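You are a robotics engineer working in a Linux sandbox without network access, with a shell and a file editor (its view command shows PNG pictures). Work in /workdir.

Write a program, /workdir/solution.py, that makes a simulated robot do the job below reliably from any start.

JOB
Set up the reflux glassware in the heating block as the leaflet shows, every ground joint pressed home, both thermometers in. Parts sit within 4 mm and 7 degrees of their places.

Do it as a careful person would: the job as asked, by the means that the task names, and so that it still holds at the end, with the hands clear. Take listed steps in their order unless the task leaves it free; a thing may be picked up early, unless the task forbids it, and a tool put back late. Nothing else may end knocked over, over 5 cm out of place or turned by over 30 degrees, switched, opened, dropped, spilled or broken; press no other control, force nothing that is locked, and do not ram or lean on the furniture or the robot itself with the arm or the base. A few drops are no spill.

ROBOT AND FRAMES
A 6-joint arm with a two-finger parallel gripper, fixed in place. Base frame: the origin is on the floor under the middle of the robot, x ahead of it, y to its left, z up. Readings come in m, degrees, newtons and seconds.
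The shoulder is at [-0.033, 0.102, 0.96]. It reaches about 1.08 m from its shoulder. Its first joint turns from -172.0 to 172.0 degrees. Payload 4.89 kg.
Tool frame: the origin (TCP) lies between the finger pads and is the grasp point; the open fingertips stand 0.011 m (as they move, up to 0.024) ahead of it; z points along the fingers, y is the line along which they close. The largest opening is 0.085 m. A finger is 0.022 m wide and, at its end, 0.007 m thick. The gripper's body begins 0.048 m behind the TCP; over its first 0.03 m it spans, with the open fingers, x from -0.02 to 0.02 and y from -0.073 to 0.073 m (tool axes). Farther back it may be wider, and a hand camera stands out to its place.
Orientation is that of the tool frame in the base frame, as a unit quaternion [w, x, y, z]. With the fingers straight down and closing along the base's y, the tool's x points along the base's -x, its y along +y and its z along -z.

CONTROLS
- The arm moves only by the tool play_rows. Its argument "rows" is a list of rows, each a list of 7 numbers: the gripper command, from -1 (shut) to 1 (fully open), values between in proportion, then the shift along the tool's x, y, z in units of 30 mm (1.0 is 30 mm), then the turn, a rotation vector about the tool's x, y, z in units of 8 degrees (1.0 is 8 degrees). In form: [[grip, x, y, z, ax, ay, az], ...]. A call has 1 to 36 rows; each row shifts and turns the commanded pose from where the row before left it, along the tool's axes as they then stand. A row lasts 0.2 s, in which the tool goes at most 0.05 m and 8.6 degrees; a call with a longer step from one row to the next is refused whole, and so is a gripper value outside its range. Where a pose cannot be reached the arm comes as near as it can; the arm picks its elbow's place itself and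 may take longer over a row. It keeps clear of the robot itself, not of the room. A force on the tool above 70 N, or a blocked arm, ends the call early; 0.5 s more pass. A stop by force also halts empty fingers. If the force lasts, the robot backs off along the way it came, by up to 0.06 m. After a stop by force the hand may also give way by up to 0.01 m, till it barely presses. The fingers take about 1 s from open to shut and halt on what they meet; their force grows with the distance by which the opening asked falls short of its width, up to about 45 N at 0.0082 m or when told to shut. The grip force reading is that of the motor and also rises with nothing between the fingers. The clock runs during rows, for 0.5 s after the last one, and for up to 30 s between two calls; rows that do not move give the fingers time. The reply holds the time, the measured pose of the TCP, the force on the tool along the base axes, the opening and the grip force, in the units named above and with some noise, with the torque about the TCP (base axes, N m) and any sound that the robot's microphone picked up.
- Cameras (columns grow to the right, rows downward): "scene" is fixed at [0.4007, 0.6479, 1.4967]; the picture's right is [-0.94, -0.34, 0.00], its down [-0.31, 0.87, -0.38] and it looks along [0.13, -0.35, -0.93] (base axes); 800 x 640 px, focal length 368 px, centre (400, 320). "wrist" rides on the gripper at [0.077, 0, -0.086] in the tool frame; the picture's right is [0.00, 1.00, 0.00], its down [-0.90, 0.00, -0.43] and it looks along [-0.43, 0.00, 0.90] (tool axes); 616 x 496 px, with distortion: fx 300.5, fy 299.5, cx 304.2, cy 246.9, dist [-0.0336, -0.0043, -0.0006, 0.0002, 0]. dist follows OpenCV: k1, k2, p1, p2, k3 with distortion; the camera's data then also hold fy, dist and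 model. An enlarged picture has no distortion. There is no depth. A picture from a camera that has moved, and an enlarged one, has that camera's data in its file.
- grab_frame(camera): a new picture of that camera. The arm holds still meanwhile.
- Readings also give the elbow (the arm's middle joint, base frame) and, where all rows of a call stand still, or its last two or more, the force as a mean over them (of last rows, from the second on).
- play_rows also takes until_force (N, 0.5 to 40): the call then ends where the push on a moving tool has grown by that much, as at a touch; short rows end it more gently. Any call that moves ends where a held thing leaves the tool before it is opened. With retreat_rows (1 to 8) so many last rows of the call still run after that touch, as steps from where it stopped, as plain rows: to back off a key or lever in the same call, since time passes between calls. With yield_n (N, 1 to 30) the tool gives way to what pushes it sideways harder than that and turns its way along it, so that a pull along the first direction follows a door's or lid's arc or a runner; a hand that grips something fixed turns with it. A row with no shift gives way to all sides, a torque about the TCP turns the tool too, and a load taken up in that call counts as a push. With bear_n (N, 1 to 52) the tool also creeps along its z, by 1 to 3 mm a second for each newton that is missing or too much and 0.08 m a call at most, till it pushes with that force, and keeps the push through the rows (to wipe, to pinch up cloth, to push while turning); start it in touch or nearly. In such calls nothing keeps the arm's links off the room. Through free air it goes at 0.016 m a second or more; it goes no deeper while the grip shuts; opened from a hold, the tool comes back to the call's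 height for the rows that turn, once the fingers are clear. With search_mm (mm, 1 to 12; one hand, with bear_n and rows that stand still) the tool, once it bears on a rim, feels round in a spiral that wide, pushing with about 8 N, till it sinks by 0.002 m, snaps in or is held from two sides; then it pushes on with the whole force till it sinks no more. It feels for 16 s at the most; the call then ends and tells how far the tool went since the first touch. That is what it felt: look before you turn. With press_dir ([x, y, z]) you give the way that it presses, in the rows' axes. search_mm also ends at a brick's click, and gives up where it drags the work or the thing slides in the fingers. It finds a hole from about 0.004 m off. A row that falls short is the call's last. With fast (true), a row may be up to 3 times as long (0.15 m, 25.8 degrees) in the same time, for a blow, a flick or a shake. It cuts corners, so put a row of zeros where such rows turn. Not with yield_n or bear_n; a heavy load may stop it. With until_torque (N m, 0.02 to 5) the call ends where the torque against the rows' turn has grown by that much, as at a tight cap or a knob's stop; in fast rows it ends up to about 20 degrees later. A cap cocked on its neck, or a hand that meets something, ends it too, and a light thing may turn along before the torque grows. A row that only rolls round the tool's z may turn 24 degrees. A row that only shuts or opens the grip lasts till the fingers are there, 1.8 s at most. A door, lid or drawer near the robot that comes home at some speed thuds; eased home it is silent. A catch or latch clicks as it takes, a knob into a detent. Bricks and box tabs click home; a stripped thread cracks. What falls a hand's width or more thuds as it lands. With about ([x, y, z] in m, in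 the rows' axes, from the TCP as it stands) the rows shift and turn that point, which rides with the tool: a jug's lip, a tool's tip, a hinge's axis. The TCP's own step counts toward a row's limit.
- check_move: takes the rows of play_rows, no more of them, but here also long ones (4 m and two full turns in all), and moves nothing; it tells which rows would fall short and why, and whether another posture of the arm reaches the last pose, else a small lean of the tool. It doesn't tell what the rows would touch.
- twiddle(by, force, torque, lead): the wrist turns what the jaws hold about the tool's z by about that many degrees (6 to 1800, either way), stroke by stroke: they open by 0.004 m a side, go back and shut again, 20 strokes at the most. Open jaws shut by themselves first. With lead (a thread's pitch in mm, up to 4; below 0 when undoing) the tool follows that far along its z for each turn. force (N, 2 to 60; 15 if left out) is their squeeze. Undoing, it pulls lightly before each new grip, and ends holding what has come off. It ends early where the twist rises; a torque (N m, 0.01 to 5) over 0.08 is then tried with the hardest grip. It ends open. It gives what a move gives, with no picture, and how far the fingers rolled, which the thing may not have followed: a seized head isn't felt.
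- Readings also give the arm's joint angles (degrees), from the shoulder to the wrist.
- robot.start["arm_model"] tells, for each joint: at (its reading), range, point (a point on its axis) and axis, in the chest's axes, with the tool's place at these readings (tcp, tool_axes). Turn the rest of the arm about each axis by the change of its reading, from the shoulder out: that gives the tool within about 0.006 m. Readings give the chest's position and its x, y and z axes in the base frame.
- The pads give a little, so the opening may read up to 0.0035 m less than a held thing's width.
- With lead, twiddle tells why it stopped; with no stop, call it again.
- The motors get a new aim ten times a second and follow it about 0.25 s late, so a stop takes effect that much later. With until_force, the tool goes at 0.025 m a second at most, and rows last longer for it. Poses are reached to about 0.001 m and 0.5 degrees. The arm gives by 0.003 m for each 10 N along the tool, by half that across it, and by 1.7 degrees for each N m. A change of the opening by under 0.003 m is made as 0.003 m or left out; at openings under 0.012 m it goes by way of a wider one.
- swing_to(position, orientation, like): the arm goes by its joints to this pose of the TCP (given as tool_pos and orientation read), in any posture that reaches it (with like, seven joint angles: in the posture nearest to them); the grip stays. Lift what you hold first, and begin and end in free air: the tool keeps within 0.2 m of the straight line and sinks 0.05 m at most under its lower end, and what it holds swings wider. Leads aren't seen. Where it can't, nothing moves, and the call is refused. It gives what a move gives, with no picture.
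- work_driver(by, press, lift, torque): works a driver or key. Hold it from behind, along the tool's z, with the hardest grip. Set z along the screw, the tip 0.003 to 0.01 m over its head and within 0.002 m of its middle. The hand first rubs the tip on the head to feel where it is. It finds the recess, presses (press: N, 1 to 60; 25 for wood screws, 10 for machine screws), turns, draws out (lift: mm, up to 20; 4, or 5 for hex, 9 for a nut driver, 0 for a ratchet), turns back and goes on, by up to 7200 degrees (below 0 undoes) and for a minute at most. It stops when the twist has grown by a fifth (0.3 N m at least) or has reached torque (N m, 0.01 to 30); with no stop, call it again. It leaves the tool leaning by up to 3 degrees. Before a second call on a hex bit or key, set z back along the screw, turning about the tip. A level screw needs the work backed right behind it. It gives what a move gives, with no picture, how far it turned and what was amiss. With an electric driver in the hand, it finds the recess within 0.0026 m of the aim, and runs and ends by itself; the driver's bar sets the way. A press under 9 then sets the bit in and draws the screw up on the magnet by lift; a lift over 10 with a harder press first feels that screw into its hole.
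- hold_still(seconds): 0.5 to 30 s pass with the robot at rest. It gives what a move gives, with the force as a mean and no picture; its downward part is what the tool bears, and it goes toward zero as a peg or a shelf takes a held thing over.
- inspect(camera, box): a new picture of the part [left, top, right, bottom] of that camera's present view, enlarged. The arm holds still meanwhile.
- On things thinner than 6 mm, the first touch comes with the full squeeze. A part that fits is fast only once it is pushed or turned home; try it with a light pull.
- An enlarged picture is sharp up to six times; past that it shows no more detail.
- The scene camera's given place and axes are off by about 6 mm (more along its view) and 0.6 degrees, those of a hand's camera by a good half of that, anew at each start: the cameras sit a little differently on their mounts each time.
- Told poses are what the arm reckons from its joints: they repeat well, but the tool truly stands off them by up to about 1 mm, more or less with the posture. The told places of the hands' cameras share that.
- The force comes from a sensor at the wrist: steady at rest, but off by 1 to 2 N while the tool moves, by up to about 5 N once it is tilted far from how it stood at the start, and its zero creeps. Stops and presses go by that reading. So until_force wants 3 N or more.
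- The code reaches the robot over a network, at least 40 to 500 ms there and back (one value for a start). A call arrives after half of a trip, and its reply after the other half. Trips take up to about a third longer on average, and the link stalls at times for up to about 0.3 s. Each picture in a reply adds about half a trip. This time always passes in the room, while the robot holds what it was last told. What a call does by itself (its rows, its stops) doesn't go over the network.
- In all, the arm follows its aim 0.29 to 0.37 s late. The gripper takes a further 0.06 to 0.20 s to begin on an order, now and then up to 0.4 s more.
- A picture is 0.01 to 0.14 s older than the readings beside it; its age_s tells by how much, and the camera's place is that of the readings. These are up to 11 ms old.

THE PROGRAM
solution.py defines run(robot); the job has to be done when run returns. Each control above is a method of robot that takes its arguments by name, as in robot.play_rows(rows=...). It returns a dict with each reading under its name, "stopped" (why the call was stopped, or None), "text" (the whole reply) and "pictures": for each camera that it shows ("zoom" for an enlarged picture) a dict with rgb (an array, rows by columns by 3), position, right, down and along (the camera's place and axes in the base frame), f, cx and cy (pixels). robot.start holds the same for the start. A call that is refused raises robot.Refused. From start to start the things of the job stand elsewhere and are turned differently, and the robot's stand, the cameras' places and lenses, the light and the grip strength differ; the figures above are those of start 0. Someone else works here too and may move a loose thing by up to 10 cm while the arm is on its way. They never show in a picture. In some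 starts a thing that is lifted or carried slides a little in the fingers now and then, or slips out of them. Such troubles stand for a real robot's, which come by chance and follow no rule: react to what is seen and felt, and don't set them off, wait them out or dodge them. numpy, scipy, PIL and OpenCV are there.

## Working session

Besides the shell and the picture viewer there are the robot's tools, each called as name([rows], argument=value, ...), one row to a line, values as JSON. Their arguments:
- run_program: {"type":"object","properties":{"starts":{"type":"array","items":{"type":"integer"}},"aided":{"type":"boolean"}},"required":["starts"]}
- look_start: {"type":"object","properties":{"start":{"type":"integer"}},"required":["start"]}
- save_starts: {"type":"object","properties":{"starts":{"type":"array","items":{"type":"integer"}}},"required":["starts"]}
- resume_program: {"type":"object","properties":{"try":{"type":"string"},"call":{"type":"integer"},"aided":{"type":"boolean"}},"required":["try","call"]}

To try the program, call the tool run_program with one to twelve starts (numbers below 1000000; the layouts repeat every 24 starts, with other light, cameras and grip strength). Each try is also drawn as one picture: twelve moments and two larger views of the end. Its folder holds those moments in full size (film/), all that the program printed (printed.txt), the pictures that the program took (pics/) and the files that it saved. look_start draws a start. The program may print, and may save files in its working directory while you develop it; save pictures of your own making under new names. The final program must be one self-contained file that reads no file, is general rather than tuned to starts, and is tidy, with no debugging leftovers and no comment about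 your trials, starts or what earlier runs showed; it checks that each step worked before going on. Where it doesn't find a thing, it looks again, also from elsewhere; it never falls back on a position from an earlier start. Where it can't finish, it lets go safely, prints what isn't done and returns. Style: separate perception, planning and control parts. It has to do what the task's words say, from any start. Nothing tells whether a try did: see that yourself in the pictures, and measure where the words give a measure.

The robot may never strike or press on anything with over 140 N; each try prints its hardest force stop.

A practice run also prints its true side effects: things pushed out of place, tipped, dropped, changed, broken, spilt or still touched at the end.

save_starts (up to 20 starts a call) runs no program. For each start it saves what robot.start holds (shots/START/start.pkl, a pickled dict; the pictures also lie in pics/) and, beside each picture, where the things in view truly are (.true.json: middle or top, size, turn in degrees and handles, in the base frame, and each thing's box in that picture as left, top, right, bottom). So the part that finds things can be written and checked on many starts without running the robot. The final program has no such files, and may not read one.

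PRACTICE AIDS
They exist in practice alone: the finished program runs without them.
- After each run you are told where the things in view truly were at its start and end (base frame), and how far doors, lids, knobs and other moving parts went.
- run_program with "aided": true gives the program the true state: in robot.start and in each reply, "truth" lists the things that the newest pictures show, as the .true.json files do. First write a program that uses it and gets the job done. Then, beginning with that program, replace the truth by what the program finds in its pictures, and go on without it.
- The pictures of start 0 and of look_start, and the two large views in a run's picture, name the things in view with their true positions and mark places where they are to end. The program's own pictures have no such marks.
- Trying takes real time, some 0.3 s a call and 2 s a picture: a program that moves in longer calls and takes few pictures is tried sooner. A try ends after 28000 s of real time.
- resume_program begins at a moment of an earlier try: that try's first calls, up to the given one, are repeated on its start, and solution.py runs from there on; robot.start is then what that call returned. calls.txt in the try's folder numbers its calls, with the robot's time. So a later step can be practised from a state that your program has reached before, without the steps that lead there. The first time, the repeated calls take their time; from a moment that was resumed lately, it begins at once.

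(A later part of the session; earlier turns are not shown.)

```bash
cd /workdir && cat src/d_find.py
```

```text
def grid(frame, xs, ys):
    """Points of a level grid in that frame."""
    x, y = np.meshgrid(xs, ys, indexing='ij')
    return frame.to_world(np.c_[x.ravel(), y.ravel(), np.zeros(x.size)])


def patch_of_cells(point, height, radius, step):
    span = np.arange(-radius, radius + step / 2, step)
    return grid(upright([*point[:2], height]), span, span)


def mosaic(views, points, plane):
    """plane(view) at the points, as the mean over the views that show them; 0 where none does."""
    total, count = np.zeros(len(points)), np.zeros(len(points))
    for view in views:
        pixels = view.project(points)
        inside = view.shows(pixels)
        if inside.any():
            column, row = np.rint(pixels[inside]).astype(int).T
            total[inside] += plane(view)[row, column]
            count += inside
    return total / np.maximum(count, 1)


def hulls(name, pose, margin):
    """Sets of points whose convex hulls cover a thing."""
    def box(low, high):
        return np.array(np.meshgrid(*np.c_[np.array(low) - margin, np.array(high) + margin])).reshape(3, -1).T
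    if name == 'leaflet':
        width, depth, height = LEAFLET
        sets = [np.r_[box((-width, -depth, 0), (width, depth, 0)), box((-width, 0, height), (width, 0, height))]]
    elif name in FURNITURE:
        sets = [box(np.array(low) * MM, np.array(high) * MM) for low, high in FURNITURE[name]]
    else:
        ring = np.array([level(w) for w in np.arange(12) * np.pi / 6])
        sets = [np.r_[ring * (r + margin) + [x, 0, low - margin], ring * (r + margin) + [x, 0, high + margin]]
                for x, low, high, r in np.array(PARTS[name].bulk) * MM]
    return [pose.to_world(points) for points in sets]


def pass_over(views, things, margin=4 * MM):
    """Makes searches in these views pass over things that are known already."""
    known = [points for name, pose in things.items() for points in hulls(name, pose, margin)]
    for view in views:
        view.blind_to(known)


def scan(views, shape, poses, cells, tolerance, step, signed=False, each=1):
    """Tries the poses, given at the origin, on every cell: (score, pose), best first.

    Each patch of cells gives its best poses that differ in their direction.
    """
    _, patches = np.unique(np.floor((cells[:, :2] - cells[:, :2].min(0, initial=9)) / 0.09), axis=0, return_inverse=True)
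    axes = np.array([pose.axis for pose in poses])
    found = []
    for patch in range(patches.max(initial=-1) + 1):
        points = cells[patches.ravel() == patch]
        middle = points.mean(0)
        near = [view for view in views if view.holds(view.project(middle), -0.09 * view.scale(middle))]
        scores = sweep(near, shape, [pose.shifted(middle) for pose in poses], points - middle, tolerance, step, signed)
        for _ in range(min(each, len(poses))):
            i, j = np.unravel_index(scores.argmax(), scores.shape)
            found.append((float(scores[i, j]), poses[i].shifted(points[j])))
            scores[axes @ axes[i] > np.cos(30 * DEG)] = -1
    return sorted(found, key=lambda entry: -entry[0])


def fit_level(views, shape, pose, reaches, pivot=None):
    """A fit that only slides and turns the thing on the bench."""
    return fit(views, shape, pose, [10 * MM, 10 * MM, 0, 0, 0, 10 * DEG], pivot=pivot, reaches=reaches)


def assign(options, apart):
    """One (score, pose) for each thing, so that no two claim the same place and the scores sum highest."""
    def merit(choice):
        middles = [pose.to_world(PARTS[name].middle if name in PARTS else np.zeros(3))[:2]
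                   for name, (_, pose) in zip(options, choice)]
        return sum(score for score, _ in choice) - sum(np.linalg.norm(a - b) < apart for a, b in combinations(middles, 2))
    return dict(zip(options, max(product(*options.values()), key=merit)))


# ---- the bench and its furniture

def find_rim(views, frame, middle, outward, length):
    """How far from the middle the first long line lies that runs across the outward way: (score, distance)."""
    half = np.cross(UP, outward) * length / 2 / MM
    steps = np.arange(0.1, 0.72, 0.002)
    scores = sweep(views, Shape().outline([half, -half]), [frame @ upright(middle)],
                   steps[:, None] * (frame.R @ outward), 1.5 * MM, 10 * MM)[0]
    return scores.max(), steps[np.argmax(scores >= 0.8 * scores.max())]


def find_bench(views, frame, things):
    """Corrects the frame in the middle of the bench's front edge by the rims that are seen."""
    pass_over(views, things, 10 * MM)
    score, front = find_rim(views, frame, [0.25, 0, 0], np.array([-1, 0, 0]), 0.9)
    ahead = 0.25 - front if score > 0.4 else 0.0
    score, side, sign = max((*find_rim(views, frame, [0.27, 0, 0], np.array([0, sign, 0]), 0.4), sign) for sign in (1, -1))
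    return frame @ upright([ahead, sign * (side - BENCH_WIDTH / 2) if score > 0.2 else 0.0, 0])


def find_furniture(views, name, cells, count=1):
    """Likely poses of the block, a rack or the leaflet, best first: (score, pose)."""
    headings = np.arange(0, 180, 5) * DEG
    if name == 'leaflet':
        headings = np.arange(-135, -44, 3) * DEG + BENCH_HEADING
    outline = SHAPES['block top' if name == 'block' else name]
    found = []
    for score, pose in scan(views, outline, [upright([0, 0, 0], way) for way in headings], cells, 3 * MM, 12 * MM, True):
        if len(found) < count and all(np.linalg.norm(pose.p - other.p) > 0.1 for _, other in found):
            pose = fit_level(views, outline, pose, (7, 5, 3, 2))
            if name == 'block':
                both = [fit_level(views, SHAPES[name], pose.turned(UP * way, pose.p), (2, 1.5)) for way in (0, np.pi)]
                pose = max(both, key=lambda pose: support(views, SHAPES[name], pose))
            found.append((score, pose))
    return found


def find_all_furniture(views, frame):
    """The leaflet, the block and the racks, as far as they are seen."""
    things = {}
    near = grid(frame, np.arange(0.03, 0.52, 0.006), np.arange(-0.56, 0.56, 0.006))
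    far = grid(frame, np.arange(0.38, 0.72, 0.006), np.arange(-0.48, 0.48, 0.006))
    for name, cells in (('leaflet', far), ('block', near)):
        pass_over(views, things)
        score, pose = find_furniture(views, name, cells)[0]
        if score > 0.45:
            things[name] = pose
    pass_over(views, things)
    racks = {rack: find_furniture(views, rack, near, 3) for rack, _ in RACKS.values()}
    for name, (rack, _) in RACKS.items():
        racks[rack] = [(score + max(0.0, find_in_rack(views, name, pose)[0] - 0.5), pose) for score, pose in racks[rack]]
    return things | {rack: pose for rack, (score, pose) in assign(racks, 0.08).items() if score > 0.35}


# ---- loose parts

def resting(name, rest, heading=0.0):
    """The pose of a part that rests on a level top, with its middle over the origin."""
    tilt, roll, height = rest
    R = turn(UP * heading) @ turn([0, tilt * DEG, 0]) @ turn(UP * roll * DEG)
    return Pose(R, -R @ PARTS[name].middle * [1, 1, 0] + UP * height * MM)


def cluttered(views, points, window):
    """Near which points the views show edges that belong to no known thing."""
    def density(view):
        sharp = (np.linalg.norm(view.grain(), axis=2) > 0.6) * view.heeded
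        size = int(window * view.scale_at(points[0, 2])) | 1
        return cv2.blur(sharp, (size, size))
    return mosaic(views, points, density) > 0.06


def unknown_spots(views, cells, things):
    """A few points, near which lies all that the views show on these cells besides the known things."""
    pass_over(views, things, 8 * MM)
    spots, points = cells[cluttered(views, cells + UP * 0.012, 24 * MM)], []
    while len(spots) and len(points) < 14:
        near = np.linalg.norm(spots[:, None] - spots, axis=2) < 0.05
        points.append(spots[near[near.sum(1).argmax()]].mean(0))
        spots = spots[np.linalg.norm(spots - points[-1], axis=1) > 0.065]
    return points


def coloured(views, name, points):
    """Near which points the views show the colour of the part."""
    grey = np.median([np.median(view.tint()[::8, ::8], (0, 1)) for view in views], 0)

    def near(view):
        size = int(20 * MM * view.scale_at(points[0, 2])) | 1
        strong = ((view.tint() - grey) @ COLOURS[name] > 1) * view.heeded
        return cv2.dilate(strong, np.ones((size, size), np.uint8))
    return mosaic(views, points, near) > 0


def racked(name, pose):
    return name in RACKS and pose.axis[2] > 0.9


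def in_rack(name):
    """What can be seen of a part that stands in its rack."""
    rack, height = RACKS[name]
    return Group([(name, IDENTITY)], floor=FURNITURE[rack][0][1][2] * MM - height)


def find_in_rack(views, name, rack):
    """Where a part stands in that rack: (how surely, pose). About 1 is a usual sighting."""
    holes = grid(rack, np.arange(-0.075, 0.076, 0.002), np.arange(-0.012, 0.013, 0.002))
    pass_over(views, {})
    shape = in_rack(name)
    pose = scan(views, shape, [upright(UP * RACKS[name][1])], holes, 1.5 * MM, 3 * MM)[0][1]
    pose = fit(views, shape, pose, [3 * MM, 3 * MM, 0, 1 * DEG, 1 * DEG, 0], reaches=(2.5, 1.8, 1.2))
    return support(views, shape, pose) / PARTS[name].clear, pose


def find_on_bench(views, name, cells, things, count=4, by_colour=True):
    """Likely poses of a part whose middle is over one of the cells, best first: (how surely, pose)."""
    part, shape = PARTS[name], SHAPES[name]
    pass_over(views, things, 3 * MM)
    found = []
    for rest in part.rests:
        middles = cells + resting(name, rest).to_world(part.middle)
        likely = cluttered(views, middles, 24 * MM + part.middle[0])
        if by_colour and name in COLOURS:
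            likely &= coloured(views, name, middles)
        headings = np.arange(0, 360, 5 if part.length < 0.1 else 3) * DEG if rest[0] % 180 else [0.0]
        found += scan(views, shape, [resting(name, rest, way) for way in headings], cells[likely], 1.2 * MM, 4 * MM, each=2)
    fitted = []
    for _, pose in sorted(found, key=lambda entry: -entry[0])[:2 * count]:
        pose = fit_level(views, shape, pose, (2.5, 1.8, 1.2, 0.8), part.middle)
        fitted.append((float(sweep(views, shape, [pose], np.zeros((1, 3)), 0, 1.5 * MM)[0, 0]) / part.clear, pose))
    return sorted(fitted, key=lambda entry: -entry[0])[:count]


def refine(views, name, pose, height):
    """The exact pose of a loose part, from close views: (how surely in the worst view, pose)."""
    part, shape = PARTS[name], SHAPES[name]
    if racked(name, pose):
        shape = in_rack(name)
        pose = fit(views, shape, pose, [3 * MM, 3 * MM, 0.03 * MM, 1 * DEG, 1 * DEG, 0], pivot=part.grip)
    else:
        pose = fit(views, shape, pose, [3 * MM] * 3 + [3 * DEG] * 3, pivot=part.middle)
        middle = pose.to_world(part.middle)
        for rest in part.rests:
            flat = resting(name, rest, heading_of(pose.axis)).shifted([*middle[:2], height])
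            askew = angle_between(flat.axis, pose.axis) + (name == 'head') * angle_between(flat.R[:, 0], pose.R[:, 0])
            if askew < 5 * DEG and abs(flat.to_world(part.middle)[2] - middle[2]) < 3 * MM:
                pose = fit(views, shape, flat, [3 * MM, 3 * MM, 0.03 * MM, 0, 0, 3 * DEG], pivot=part.middle,
                           reaches=(1.2, 0.8, 0.6, 0.5))
                break
    return min(support([view], shape, pose) for view in views) / part.clear, pose


# ---- parts in the hand and in their places

def find_in_hand(views, name, tool, gripped, doubt, touch=None):
    """The pose in the tool frame of a part that may have slid between the pads since it was gripped.

    doubt: how likely it is that the part has slid other than along its axis.
    touch: the plane (normal, offset) of a mouth in the tool frame, when the part met its rim or its bottom.
    """
    part, shape = PARTS[name], SHAPES[name]

    def centred(pose):
        return fit(views, shape, pose, [0, 1 * MM, 0, 0.3 * DEG, 0, 0.3 * DEG], tool.R, part.grip, (1.5, 1, 0.7, 0.5))
    pose, step = centred(tool @ gripped), 0.7 * MM
    grip, hinge = pose.to_world(part.grip), tool.R[:, 1]
    turns = np.arange(-40, 41) * step / part.grip[2]
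    turns = turns[np.abs(turns) < 16 * DEG]
    across, along = np.array(list(product(np.arange(-16, 17) * step, np.arange(-42, 15) * step))).T
    slides = across[:, None] * np.cross(hinge, pose.axis) + along[:, None] * pose.axis
    poses = [pose.turned(hinge * angle, grip) for angle in turns]
    seen = sum(view.shows(view.contour(shape, pose, 2 * MM)[1]).sum() for view in views)
    scores = sweep(views, shape, poses, slides, 0.35 * MM, 2 * MM, fewest=seen) / part.clear
    aside, down = (across / MM) ** 2 + (turns[:, None] / DEG) ** 2, (along / MM) ** 2
    odds = np.exp(-aside / 0.6) * (np.exp(-down / 0.6) + 0.1 / (1 + down / 25)) + doubt / (1 + (aside + down) / 25) ** 2
    odds *= np.exp((scores - scores.max()) / 0.04)
    ends = tool.to_local(np.array([option.p for option in poses])[:, None] + slides)
    if touch is not None:
        sunk = (touch[1] - ends @ touch[0]) / MM
        odds *= np.exp(-(sunk / 1.1) ** 2) + 0.1 * np.exp(-((sunk - part.depth) / 2) ** 2) + 1e-4
    best = np.unravel_index(odds.argmax(), odds.shape)
    near = odds * (np.linalg.norm(ends - ends[best], axis=2) < 1.5 * MM)
    near /= near.sum()
    return tool.inverse() @ centred(pose.turned(hinge * (near.sum(1) @ turns), grip).shifted(near.sum(0) @ slides))


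def stack_of(names):
    """The poses of these mounted parts in the frame of the vial, whose x points to the side neck."""
    poses = {'vial': IDENTITY}
    for name in names:
        part = PARTS[name]
        if part.carrier in poses:
            poses[name] = poses[part.carrier] @ upright((np.array(part.mouth) - UP * part.depth) * MM)
    return poses


def stack_shape(names):
    return Group(stack_of(names).items(), floor=PARTS['vial'].depth * MM)


def find_stack(views, names, vial, leaning):
    """The pose of the vial, which can turn in the block with all that it carries, and lean by about that angle."""
    shape, pivot = stack_shape(names), np.array([0, 0, 15 * MM])
    about = vial.to_world(pivot)
    pass_over(views, {})
    span = np.linspace(-1.5, 1.5, 7) * leaning
    searches = [[(x, y, 0) for x in span for y in span]]
    if 'head' in names:
        searches = 2 * ([[UP * angle for angle in np.arange(-30, 31, 2) * DEG]] + searches)
    for turns in searches:
        options = [vial.turned(vector, about) for vector in turns]
        vial = options[int(sweep(views, shape, options, np.zeros((1, 3)), 1.2 * MM, 3 * MM).argmax())]
    return fit(views, shape, vial, [0.3 * MM, 0.3 * MM, 0.1 * MM, leaning, leaning, 3 * DEG * ('head' in names)],
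               pivot=pivot, reaches=(1.8, 1.2, 0.8, 0.6, 0.5))


def find_in_seat(views, name, seat):
    """A part that should be in this seat: (how surely, how far it stands proud)."""
    part = PARTS[name]
    shape = Group([(name, IDENTITY)], floor=part.depth * MM)
    pass_over(views, {})
    rises = np.arange(-2 * MM, min(part.depth * MM, 0.03), 0.7 * MM)
    sides = np.arange(-3, 3.1, 1) * MM if name in ('dial', 'stem') else np.array([-0.7, 0, 0.7]) * MM
    shifts = np.array([(x, y, z) for x in sides for y in sides for z in rises])
    scores = sweep(views, shape, [seat], shifts, 0.5 * MM, 1.5 * MM)[0] - 0.03 * (np.abs(shifts[:, 2]) > 1.5 * MM)
    pose = fit(views, shape, seat.shifted(shifts[scores.argmax()]), [1 * MM] * 3 + [1 * DEG] * 3,
               pivot=np.array([0, 0, (part.depth * MM + part.length) / 2]), reaches=(1.2, 0.8, 0.6, 0.5))
    return support(views, shape, pose) / part.clear, float((pose.p - seat.p) @ seat.axis)
```

```bash
cd /workdir && cat src/e_plan.py
```

```text
# ======================================================================================
# Planning
# ======================================================================================

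CAMERA = Pose(np.array([[0, 1, 0], [-0.9025, 0, -0.4305], [-0.4305, 0, 0.9025]]).T,
              np.array([0.0768, 0, -0.0862]))        # the hand camera in the tool frame
FULL_OPENING = 0.085
HOVER = 0.024                                        # of a part's end over the mouth that it is to enter
PAD_HALF_WIDTH, PAD_LENGTH = 11 * MM, 37.5 * MM


def fingertip(opening):
    """How far ahead of the TCP the fingers end; they swing on links."""
    return 24.5 * MM - 57 * MM * (1 - np.sqrt(1 - ((opening / 2 - 6 * MM) / (57 * MM)) ** 2))


def hand_balls(opening):
    """Balls (x, y, z, radius) in the tool frame that fill the hand."""
    y, tip, wide = opening / 2 / MM, fingertip(opening) / MM, opening / FULL_OPENING
    finger = [(x, y + 3.3, tip - back, 3.3) for x in (-8, 0, 8) for back in np.arange(3, 38, 5)]
    finger += [(0, y + 6.5, tip - back, 6.5) for back in (13, 21, 29, 37)]
    for t in np.linspace(0, 1, 6):
        for side in (-1, 1):
            finger.append((7 * side, y + 24 + t * (32 + 10 * wide - y), tip - 48 - t * (tip + 14 + 26 * wide), 7))
            finger.append((11 * side, y + 7 + t * (6 - y), tip - 45 - t * (tip + 32), 7))
    finger += [(x, y + 15, tip - 45, 7) for x in (-5, 5)]
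    balls = finger + [(x, -y, z, r) for x, y, z, r in finger]
    balls += [(0, y, z, 21) for y in (-21, 0, 21) for z in (-69, -88)]
    balls += [(28 * np.cos(w), 28 * np.sin(w), -113, 11) for w in np.arange(10) * np.pi / 5]
    balls += [(0, 0, z, 41) for z in range(-140, -280, -25)]
    balls += [(79, y, -98, 19) for y in (-6, 6)] + [(62, 0, -110, 12), (48, 0, -117, 12)]
    balls += [(-40, y, z, 16) for y in (-8, 8) for z in (-93, -113)]
    return np.array(balls) * MM


def part_balls(name):
    """Balls in a part's frame that fill it."""
    return np.array([(x, 0, z, r) for x, low, high, r in PARTS[name].bulk
                     for z in np.linspace(min(low + r, (low + high) / 2), max(high - r, (low + high) / 2),
                                          int((high - low) / 8) + 1)]) * MM


def placed(balls, pose):
    return np.c_[pose.to_world(balls[:, :3]), balls[:, 3]]


def tool_axes(heading, lean):
    """Fingers down, the camera toward the heading; a lean above 0 lifts the camera's side."""
    x = UP * np.sin(lean) + level(heading) * np.cos(lean)
    z = level(heading) * np.sin(lean) - UP * np.cos(lean)
    return np.c_[x, np.cross(z, x), z]


class Arm:
    """Kinematics of the arm, with the elbow up and the wrist as at the start."""
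    UPPER, FORE, OFFSET, WRIST, TOOL = 0.425, 0.392, 0.134, 0.1, 0.242
    LOW = np.array([-165, -85, 10, -58, 25, -171]) * DEG
    HIGH = np.array([165, 105, 158, 262, 155, 171]) * DEG

    def __init__(self, start):
        self.base = np.array(start['chest position']) + start['arm_model']['point'][0]

    def joints(self, pose, slack=0.0):
        """Joint angles for the pose of the tool, or None where it is out of reach."""
        x, y, z = pose.R.T
        wrist = pose.p - self.TOOL * z - self.base
        q1 = heading_of(wrist) - np.arcsin(min(1.0, self.OFFSET / np.hypot(*wrist[:2])))
        ahead, left = level(q1), level(q1 + np.pi / 2)
        link = unit(np.cross(z, left))
        out, up = (wrist - self.WRIST * link) @ ahead, wrist[2] - self.WRIST * link[2]
        cos = (out ** 2 + up ** 2 - self.UPPER ** 2 - self.FORE ** 2) / (2 * self.UPPER * self.FORE)
        if abs(cos) > 1:
            return None
        q3 = np.arccos(cos)
        q2 = np.arctan2(out, up) - np.arctan2(self.FORE * np.sin(q3), self.UPPER + self.FORE * cos)
        q = np.array([q1, q2, q3, q2 + q3 + np.arctan2(link[2], link @ ahead), np.arccos(z @ left),
                      np.arctan2(y @ link, -x @ link)])
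        return q if ((q > self.LOW - slack) & (q < self.HIGH + slack)).all() else None

    def chain(self, q):
        """The pose of the tool, and balls that fill the arm."""
        ahead, left = level(q[0]), level(q[0] + np.pi / 2)
        elbow = self.base + self.UPPER * (np.sin(q[1]) * ahead + np.cos(q[1]) * UP)
        wrist = elbow + self.FORE * (np.sin(q[1] + q[2]) * ahead + np.cos(q[1] + q[2]) * UP)
        pitch = q[3] - q[1] - q[2]
        link = np.cos(pitch) * ahead + np.sin(pitch) * UP
        z = np.cos(q[4]) * left + np.sin(q[4]) * np.cross(left, link)
        x = -np.cos(q[5]) * link - np.sin(q[5]) * np.cross(z, link)
        corner = wrist + self.OFFSET * left
        limbs = [(self.base + 0.138 * left, elbow + 0.138 * left, 0.065, 8), (elbow, wrist, 0.05, 12),
                 (wrist - 0.02 * left, corner, 0.046, 5), (corner - 0.02 * link, corner + self.WRIST * link, 0.046, 4)]
        balls = np.vstack([np.c_[np.linspace(a, b, n), np.full(n, r)] for a, b, r, n in limbs])
        return Pose(np.c_[x, np.cross(z, x), z], corner + self.WRIST * link + self.TOOL * z), balls

    def strain(self, q):
        """0 in easy postures, growing to 1 at the end of a joint's range."""
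        room = np.minimum(q - self.LOW, self.HIGH - q) / (np.array([20, 20, 35, 20, 25, 15]) * DEG)
        return float(np.clip(1 - room, 0, 1).max())


def box_distance(points, low, high):
    out = np.maximum(low - points, points - high)
    return np.linalg.norm(np.maximum(out, 0), axis=-1) + np.minimum(out.max(-1), 0)


def distance_to(name, pose, points):
    """Signed distance from the points to a thing."""
    v = pose.to_local(points)
    if name in PARTS:
        x, low, high, r = np.array(PARTS[name].bulk).T[:, :, None] * MM
        side = np.hypot(v[:, 0] - x, v[:, 1]) - r
        end = np.maximum(low - v[:, 2], v[:, 2] - high)
        return (np.hypot(np.maximum(side, 0), np.maximum(end, 0)) + np.minimum(np.maximum(side, end), 0)).min(0)
    if name == 'leaflet':
        width, depth, height = LEAFLET
        face = (np.abs(v[:, 1]) * height + v[:, 2] * depth - depth * height) / np.hypot(depth, height)
        return np.maximum(np.maximum(np.abs(v[:, 0]) - width, face), v[:, 2] - height) - 4 * MM
    return np.min([box_distance(v, np.array(low) * MM, np.array(high) * MM) for low, high in FURNITURE[name]], 0)


@dataclass
class Bench:
    """What is known of the bench and the things on it."""
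    frame: Pose                                    # the middle of its front edge, with x ahead
    things: dict = field(default_factory=dict)     # name: pose
    mounted: list = field(default_factory=list)    # the parts that are in place

    @property
    def height(self):
        return self.frame.p[2]

    def distance(self, points, without=()):
        """Distance from each point to the nearest thing, or to the wall at the bench's right end."""
        found = [self.frame.to_local(points)[:, 1] + BENCH_WIDTH / 2]
        found += [distance_to(name, pose, points) for name, pose in self.things.items() if name not in without]
        return np.min(found, 0)

    def gap(self, balls, without=()):
        return float((self.distance(balls[:, :3], without) - balls[:, 3]).min())

    def headroom(self, balls):
        return float((balls[:, 2] - balls[:, 3]).min() - self.height)

    def place_block(self, block):
        """Notes where the block is, and with it all that stands in it."""
        motion = block @ self.things.get('block', block).inverse()
        self.things.update({name: motion @ self.things[name] for name in self.mounted}, block=block)

    def place_stack(self, vial):
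        """Notes where the vial is, and with it all that it carries."""
        self.things.update({name: vial @ pose for name, pose in stack_of(self.mounted).items()})

    def put_in(self, name, seat):
        self.mounted.append(name)
        self.things[name] = seat
        if name == 'head':
            self.place_stack(Pose(seat.R, self.things['vial'].p))

    def riders(self, name):
        return [other for other in self.mounted if PARTS[other].carrier == name]

    def take_out(self, name):
        """Notes that a part is no longer in its place, nor what it carried."""
        for rider in self.riders(name):
            self.take_out(rider)
        self.mounted.remove(name)
        del self.things[name]

    def askew(self):
        """The turn that would make the side neck point to the spare holes."""
        if 'head' not in self.mounted:
            return 0.0
        return wrap(heading_of(self.things['block'].R[:, 0]) - heading_of(self.things['head'].R[:, 0]))

    def seat(self, name, heading=0.0):
        """The pose of a part that is in place, turned by the heading from how the leaflet shows it."""
        part = PARTS[name]
        carrier = self.things[part.carrier]
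        origin = carrier.to_world(np.array(part.mouth) * MM) - carrier.axis * part.depth * MM
        ahead = self.things['block'].R[:, 0]
        y = unit(np.cross(carrier.axis, ahead))
        return Pose(np.c_[np.cross(y, carrier.axis), y, carrier.axis] @ turn(UP * heading), origin)


def lift_off(name, pose):
    """The straight lift that takes a part clear of where it rests."""
    return 0.062 * pose.axis if racked(name, pose) else 0.04 * UP


def next_aim(missed, sideways):
    """Where to try next for a mouth that was not at the missed offsets; it may be farther off sideways."""
    span = np.arange(-6, 6.1, 0.25) * MM
    offsets = np.stack(np.meshgrid(span, span, indexing='ij'), -1)
    spread = ((offsets ** 2).sum(2) - 0.5 * (offsets @ sideways) ** 2) / (0.8 * MM) ** 2
    odds = (1 + spread / 3) ** -2.5
    for offset in missed:
        odds *= 1.02 - np.exp(-(np.linalg.norm(offsets - offset, axis=2) / (1.1 * MM)) ** 6)
    caught = cv2.GaussianBlur(odds, (0, 0), 2.5)
    return offsets[np.unravel_index(caught.argmax(), caught.shape)]


@dataclass(frozen=True)
class Grasp:
    tool: Pose         # where the tool is when it grips
    part: Pose         # the part in the tool frame
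    width: float
    opening: float     # of the fingers on the way in and out
    entry: np.ndarray  # from the grip to where the way in begins
    cost: float


class Planner:
    """Chooses paths, views, grasps and places that the arm reaches without touching anything."""

    def __init__(self, arm, bench):
        self.arm, self.bench = arm, bench
        self.shunned = []      # poses of the tool at which a grip has failed

    def body(self, q, balls):
        pose, limbs = self.arm.chain(q)
        return np.vstack([placed(balls, pose), limbs])

    def room(self, poses, balls, without=(), slack=0.0):
        """The least gap of hand and arm to the things over these poses; -1 if one is out of reach."""
        joints = [self.arm.joints(pose, slack) for pose in poses]
        if any(q is None for q in joints):
            return -1.0
        body = np.vstack([self.body(q, balls) for q in joints])
        return min(self.bench.gap(body, without), self.bench.headroom(body[body[:, 3] > 0.04]) - 0.01)

    # ---- paths

    def route(self, start, goal, balls):
        """Poses of the tool from start to goal, over the top of whatever stands between them."""
        slack = 5 * DEG
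        ends = [self.arm.joints(pose, slack) for pose in (start, goal)]
        if any(q is None for q in ends):
            return None
        bodies = [self.body(q, balls) for q in ends]
        at_ends = [min(self.bench.gap(body), self.bench.headroom(body)) for body in bodies]
        lifts = ((0, 0), (0.04, 0), (0.09, 0), (0.07, 0.05), (0.15, 0.02), (0.15, 0.1), (0.24, 0.06), (0.24, 0.16),
                 (0.34, 0.14), (0.34, 0.28), (0.45, 0.3))

        def line(a, b):
            steps = int(np.abs(b - a).max() / (1.5 * DEG)) + 1
            return list(np.linspace(a, b, steps + 1))

        def clear(joints, needed):
            """needed(i): the gap that the i-th posture has to keep."""
            for i in sorted(range(0, len(joints), 2), key=lambda i: (i * 7) % 16):
                body = self.body(joints[i], balls)
                if min(self.bench.gap(body), self.bench.headroom(body)) < needed(i):
                    return False
            return True

        for margin in (0.03, 0.012):
            ways = []
            for pose, q, gap in zip((start, goal), ends, at_ends):
                inward = -level(heading_of(pose.p - self.arm.base))
                raised = [(up + back, self.arm.joints(pose.shifted(UP * up + inward * back), slack)) for up, back in lifts]
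                least = min(margin, 0.6 * gap - MM if gap > 0 else gap - MM)
                ways.append([(cost, line(q, top)) for cost, top in raised
                             if top is not None and clear(line(q, top), lambda i: least)])
            pairs = sorted(((a + b, out, back) for a, out in ways[0] for b, back in ways[1]), key=lambda pair: pair[0])
            for cost, out, back in pairs:
                across = line(out[-1], back[-1])
                near = cost == 0 and np.linalg.norm(start.p - goal.p) < 0.03 and len(across) < 12
                needed = min(margin, 0.6 * min(at_ends)) if near else margin
                if clear(across, lambda i: needed):
                    return [self.arm.chain(q)[0] for q in out + across + back[::-1]][:-1] + [goal]
        return None

    def way_out(self, tool, balls):
        """Where the hand can go straight from a tight spot."""
        ways = [0.05 * unit(UP * share - tool.axis * (1 - share)) for share in (0, 0.25, 0.5, 0.75, 1)]

        def merit(way):
            gaps = [self.room([tool.shifted(way * t)], balls, slack=5 * DEG) for t in (0.15, 0.3, 0.5, 0.75, 1)]
            return min(min(gaps), 3 * MM) + 0.1 * gaps[-1]
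        return tool.shifted(max(ways, key=merit))

    # ---- views

    def viewpoint(self, now, point, distance, slant, balls, avoid=(), subject=(), heading=None):
        """A pose from which the hand camera sees the point at about that slant from the vertical.

        avoid: earlier lines of sight, from which this one should differ.
        """
        here = self.arm.joints(now, 10 * DEG)
        options = []
        for way in np.arange(0, 360, 15) * DEG if heading is None else heading + np.arange(-60, 61, 15) * DEG:
            for lean in np.arange(-45, 51, 5) * DEG:
                axes = tool_axes(way, lean)
                sight = axes @ turn([0, 10 * DEG, 0]) @ CAMERA.axis
                for far in (distance, distance + 0.06, distance + 0.14):
                    pose = Pose(axes, point - far * sight - axes @ CAMERA.p)
                    q = self.arm.joints(pose)
                    if q is None:
                        continue
                    cost = abs(angle_between(sight, -UP) - slant) / (10 * DEG) + (far - distance) / 0.05
                    cost += self.arm.strain(q) + (0 if here is None else 0.4 * np.abs(q - here).max())
                    cost += sum(max(0.0, 1 - angle_between(sight, old) / (50 * DEG)) * 6 for old in avoid)
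                    cost += 0 if heading is None else 4 * abs(way - heading)
                    options.append((cost, q, pose))
        options.sort(key=lambda option: option[0])
        best = None
        for cost, q, pose in options:
            if best is not None and cost > best[0]:
                break
            body = self.body(q, balls)
            if min(self.bench.gap(body), self.bench.headroom(body)) < 0.03:
                continue
            eye = pose.to_world(CAMERA.p)
            ray = point + np.linspace(0.02, 0.2, 19)[:, None] * unit(eye - point)
            cost += 4 * max(0.0, 1 - self.bench.distance(ray, (*subject, 'unseen furniture', 'unseen parts')).min() / 0.02)
            if best is None or cost < best[0]:
                best = cost, pose
        return None if best is None else best[1]

    # ---- grasps

    def grip_pose(self, name, pose, hold, axes):
        """The tool with these axes, placed so that the pads lie along that stretch of the part."""
        x, low, high, width = np.array(hold) * MM
        tip = fingertip(width)
        middle = pose.to_world([x, 0, (low + high) / 2])
        corners = np.array([(sx * PAD_HALF_WIDTH, sy * (width / 2 + 12 * MM), tip) for sx in (-1, 1) for sy in (-1, 1)])
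        line = np.linspace(-0.04, 0.04, 161)
        tool = Pose(axes, middle - axes[:, 2] * (tip - 13 * MM))
        for _ in range(3):
            lack = self.bench.height + 1.8 * MM - tool.to_world(corners)[:, 2].min()
            tool = tool.shifted(UP * max(lack, 0.0))
            v = tool.to_local(middle + line[:, None] * pose.axis)
            on_pad = (np.abs(v[:, 0]) < PAD_HALF_WIDTH) & (v[:, 2] < tip) & (v[:, 2] > tip - PAD_LENGTH)
            if on_pad.sum() < 16:
                return None
            slide = -line[on_pad].mean()
            if x == 0 and hold == PARTS[name].holds[0]:
                slide = max(slide, PARTS[name].floor * MM - pose.to_local(tool.to_world(corners))[:, 2].min())
            tool = tool.shifted(slide * pose.axis)
        return tool

    def failures_near(self, tool):
        return sum(np.linalg.norm(tool.p - other.p) < 0.015 and np.linalg.norm(turn_vector(tool.R @ other.R.T)) < 18 * DEG
                   for other in self.shunned)

    def grasps(self, name, pose, any_hold=False):
        """Grasps that can be made on the part as it lies or stands, with the cost of each."""
        standing = abs(pose.axis[2]) > 0.7
        frames = []
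        if standing:
            headings = np.arange(0, 360, 15) * DEG
            if name == 'head':
                headings = heading_of(pose.R[:, 0]) + np.array([0, 180, 20, -20, 160, 200]) * DEG
            straighten = turn(np.cross(UP, pose.axis * np.sign(pose.axis[2])))
            frames = [(straighten @ tool_axes(way, lean * DEG), abs(lean) / 15)
                      for way in headings for lean in (0, -12, 12, -25, 25, 45, 60)]
        else:
            for way in (0, np.pi):
                for lean in (-20, -10, 0, 10, 20, 30, 37, 45, 52, 60):
                    for roll in (0, -10, 10, -20, 20):
                        axes = turn(pose.axis * roll * DEG) @ tool_axes(heading_of(pose.axis) + way, lean * DEG)
                        frames.append((axes, abs(roll) / 7))
        found = []
        for rank, hold in enumerate(PARTS[name].holds if any_hold else PARTS[name].holds[:1]):
            width = hold[3] * MM
            for axes, cost in frames:
                tool = self.grip_pose(name, pose, hold, axes)
                q = None if tool is None else self.arm.joints(tool)
                if q is None or self.arm.joints(tool.shifted(lift_off(name, pose))) is None:
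                    continue
                best = None
                for spare in (14 * MM, 7 * MM):
                    balls = hand_balls(width + spare)
                    for entry in (0.035 * UP, -0.04 * axes[:, 2]):
                        way = [tool.shifted(entry * t) for t in (0, 0.3, 0.6, 1)]
                        gap = self.room(way, balls, (name,))
                        if gap < 1.5 * MM:
                            continue
                        body = np.vstack([placed(balls, step) for step in way])
                        own = (distance_to(name, pose, body[:, :3]) - body[:, 3]).min()
                        palm = self.bench.headroom(placed(balls[balls[:, 3] > 10 * MM], tool))
                        if own < 1.5 * MM or palm < 8 * MM:
                            continue
                        tight = 3 * max(0.0, 1 - gap / (12 * MM)) ** 2 + 2 * max(0.0, 1 - own / (6 * MM))
                        if best is None or tight < best[0]:
                            best = tight, width + spare, entry
                    if best is not None and best[0] < 0.5:
                        break
                if best is not None:
                    cost += best[0] + self.arm.strain(q) + 1.5 * rank + 2 * self.failures_near(tool)
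                    found.append(Grasp(tool, tool.inverse() @ pose, width, best[1], best[2], cost))
        return sorted(found, key=lambda grasp: grasp.cost)

    # ---- places

    def mounting(self, name, held, opening):
        """The best turn about its axis at which the held part can be put in: (cost, heading) or None."""
        part, balls = PARTS[name], hand_balls(opening)
        rise = part.depth * MM + HOVER
        best = None
        for heading in np.arange(0, 360, 10) * DEG:
            pose = self.bench.seat(name, heading)
            tool = pose @ held.inverse()
            q = self.arm.joints(tool)
            if q is None:
                continue
            cost = 1.5 * self.arm.strain(q)
            if name == 'head':
                cost += 0.5 * abs(wrap(heading))
                if distance_to('head', pose, self.bench.things['dial'].to_world(part_balls('dial')[:, :3])).min() < 0.025:
                    continue
            if best is not None and cost > best[0]:
                continue
            way = [tool.shifted(UP * rise * t) for t in (0, 0.3, 0.6, 1)]
            gap = self.room(way, balls, (name, part.carrier))
            body = placed(balls, tool)
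            if gap < 3 * MM or self.bench.headroom(body) < 8 * MM:
                continue
            if (distance_to(part.carrier, self.bench.things[part.carrier], body[:, :3]) - body[:, 3]).min() < MM:
                continue
            cost += 3 * max(0.0, 1 - gap / 0.02) ** 2
            if best is None or cost < best[0]:
                best = cost, heading
        return best

    def grasp_to_mount(self, name, pose):
        """The best grasp from which the part can be put straight into its place, or None."""
        best = None
        for grasp in self.grasps(name, pose):
            lean = angle_between(grasp.part.axis, [0, 0, -1])
            cost = grasp.cost + max(0.0, lean - 38 * DEG) / (15 * DEG)
            if lean > 95 * DEG or (best is not None and cost > best[0]):
                continue
            place = self.mounting(name, grasp.part, grasp.width + 10 * MM)
            if place is not None and (best is None or cost + place[0] < best[0]):
                best = cost + place[0], grasp
        return best

    def pressing(self, name):
        """The tool with its shut fingertips on the top of a mounted part, or None."""
        top = self.bench.things[name].to_world(UP * PARTS[name].top)
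        options = []
        for heading, lean in product(np.arange(0, 360, 20) * DEG, (0, 10 * DEG, -10 * DEG)):
            axes = tool_axes(heading, lean)
            tool = Pose(axes, top - axes[:, 2] * fingertip(0))
            gap = self.room([tool.shifted(UP * rise) for rise in (-0.004, 0.02)], hand_balls(0), (name,))
            if gap > 3 * MM:
                options.append((self.arm.strain(self.arm.joints(tool)) + 10 * abs(lean) - min(gap, 0.02) / 0.01, tool))
        return min(options, key=lambda option: option[0])[1] if options else None

    def turning(self, name, angle):
        """A grasp on a mounted part and the path that turns the glassware by as much of the angle as it can."""
        vial = self.bench.things['vial']
        riders = [other for other in self.bench.mounted if other != 'dial']
        grasps = self.grasps(name, self.bench.things[name])
        for share, grasp in product((1, 0.5, 0.25), grasps):
            path = [grasp.tool.turned(vial.axis * angle * t, vial.p) for t in np.linspace(0, share, 13)[1:]]
            if self.room(path, hand_balls(grasp.opening), riders) > 4 * MM:
                return grasp, path
        return None

    def free_places(self, name, rests):
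        """Poses in which a part can rest on free stretches of the bench, the handiest first."""
        spots = grid(self.bench.frame, np.arange(0.08, 0.42, 0.02), np.arange(-0.48, 0.49, 0.02))
        room = self.bench.distance(spots + UP * 0.02, (name,))
        cost = 5 * np.maximum(0, 1 - room / 0.13) + np.abs(np.linalg.norm((spots - self.arm.base)[:, :2], axis=1) - 0.72) / 0.1
        cost[room < PARTS[name].length / 2 + 0.015] = np.inf
        for _ in range(5):
            if cost.min() == np.inf:
                return
            spot = spots[cost.argmin()]
            cost[np.linalg.norm(spots - spot, axis=1) < 0.08] = np.inf
            for angle, rest in product((0, 35, -35, 70, -70, 105, -105), rests):
                if rest[0] < 180:
                    yield resting(name, rest, heading_of(self.arm.base - spot) + angle * DEG).shifted(spot)

    def laying(self, name, held, opening, place):
        """The tool's pose that rests the held part in that place, or None."""
        balls = hand_balls(opening)
        rolls = [0.0] if name == 'head' else np.arange(0, 360, 15) * DEG
        tools = [place @ upright([0, 0, 0], roll) @ held.inverse() for roll in rolls]
        for tool in sorted(tools, key=lambda tool: tool.axis[2] - 0.2 * tool.R[2, 0])[:6]:
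            body = placed(balls, tool)
            if self.bench.headroom(body) > 0.5 * MM and self.bench.headroom(body[body[:, 3] > 10 * MM]) > 8 * MM \
                    and self.room([tool, tool.shifted(UP * 0.04)], balls, (name,)) > 6 * MM:
                return tool
        return None

    def relaying(self, name, pose, limit):
        """A grasp and a new place for a part, from which mounting it costs under the limit; or None."""
        grasps = self.grasps(name, pose, any_hold=True)
        for place in self.free_places(name, PARTS[name].rests):
            grasp = next((grasp for grasp in grasps[:40] if self.laying(name, grasp.part, grasp.opening, place)), None)
            if grasp is not None and (self.grasp_to_mount(name, place) or [np.inf])[0] < limit:
                return grasp, place
        return None
```

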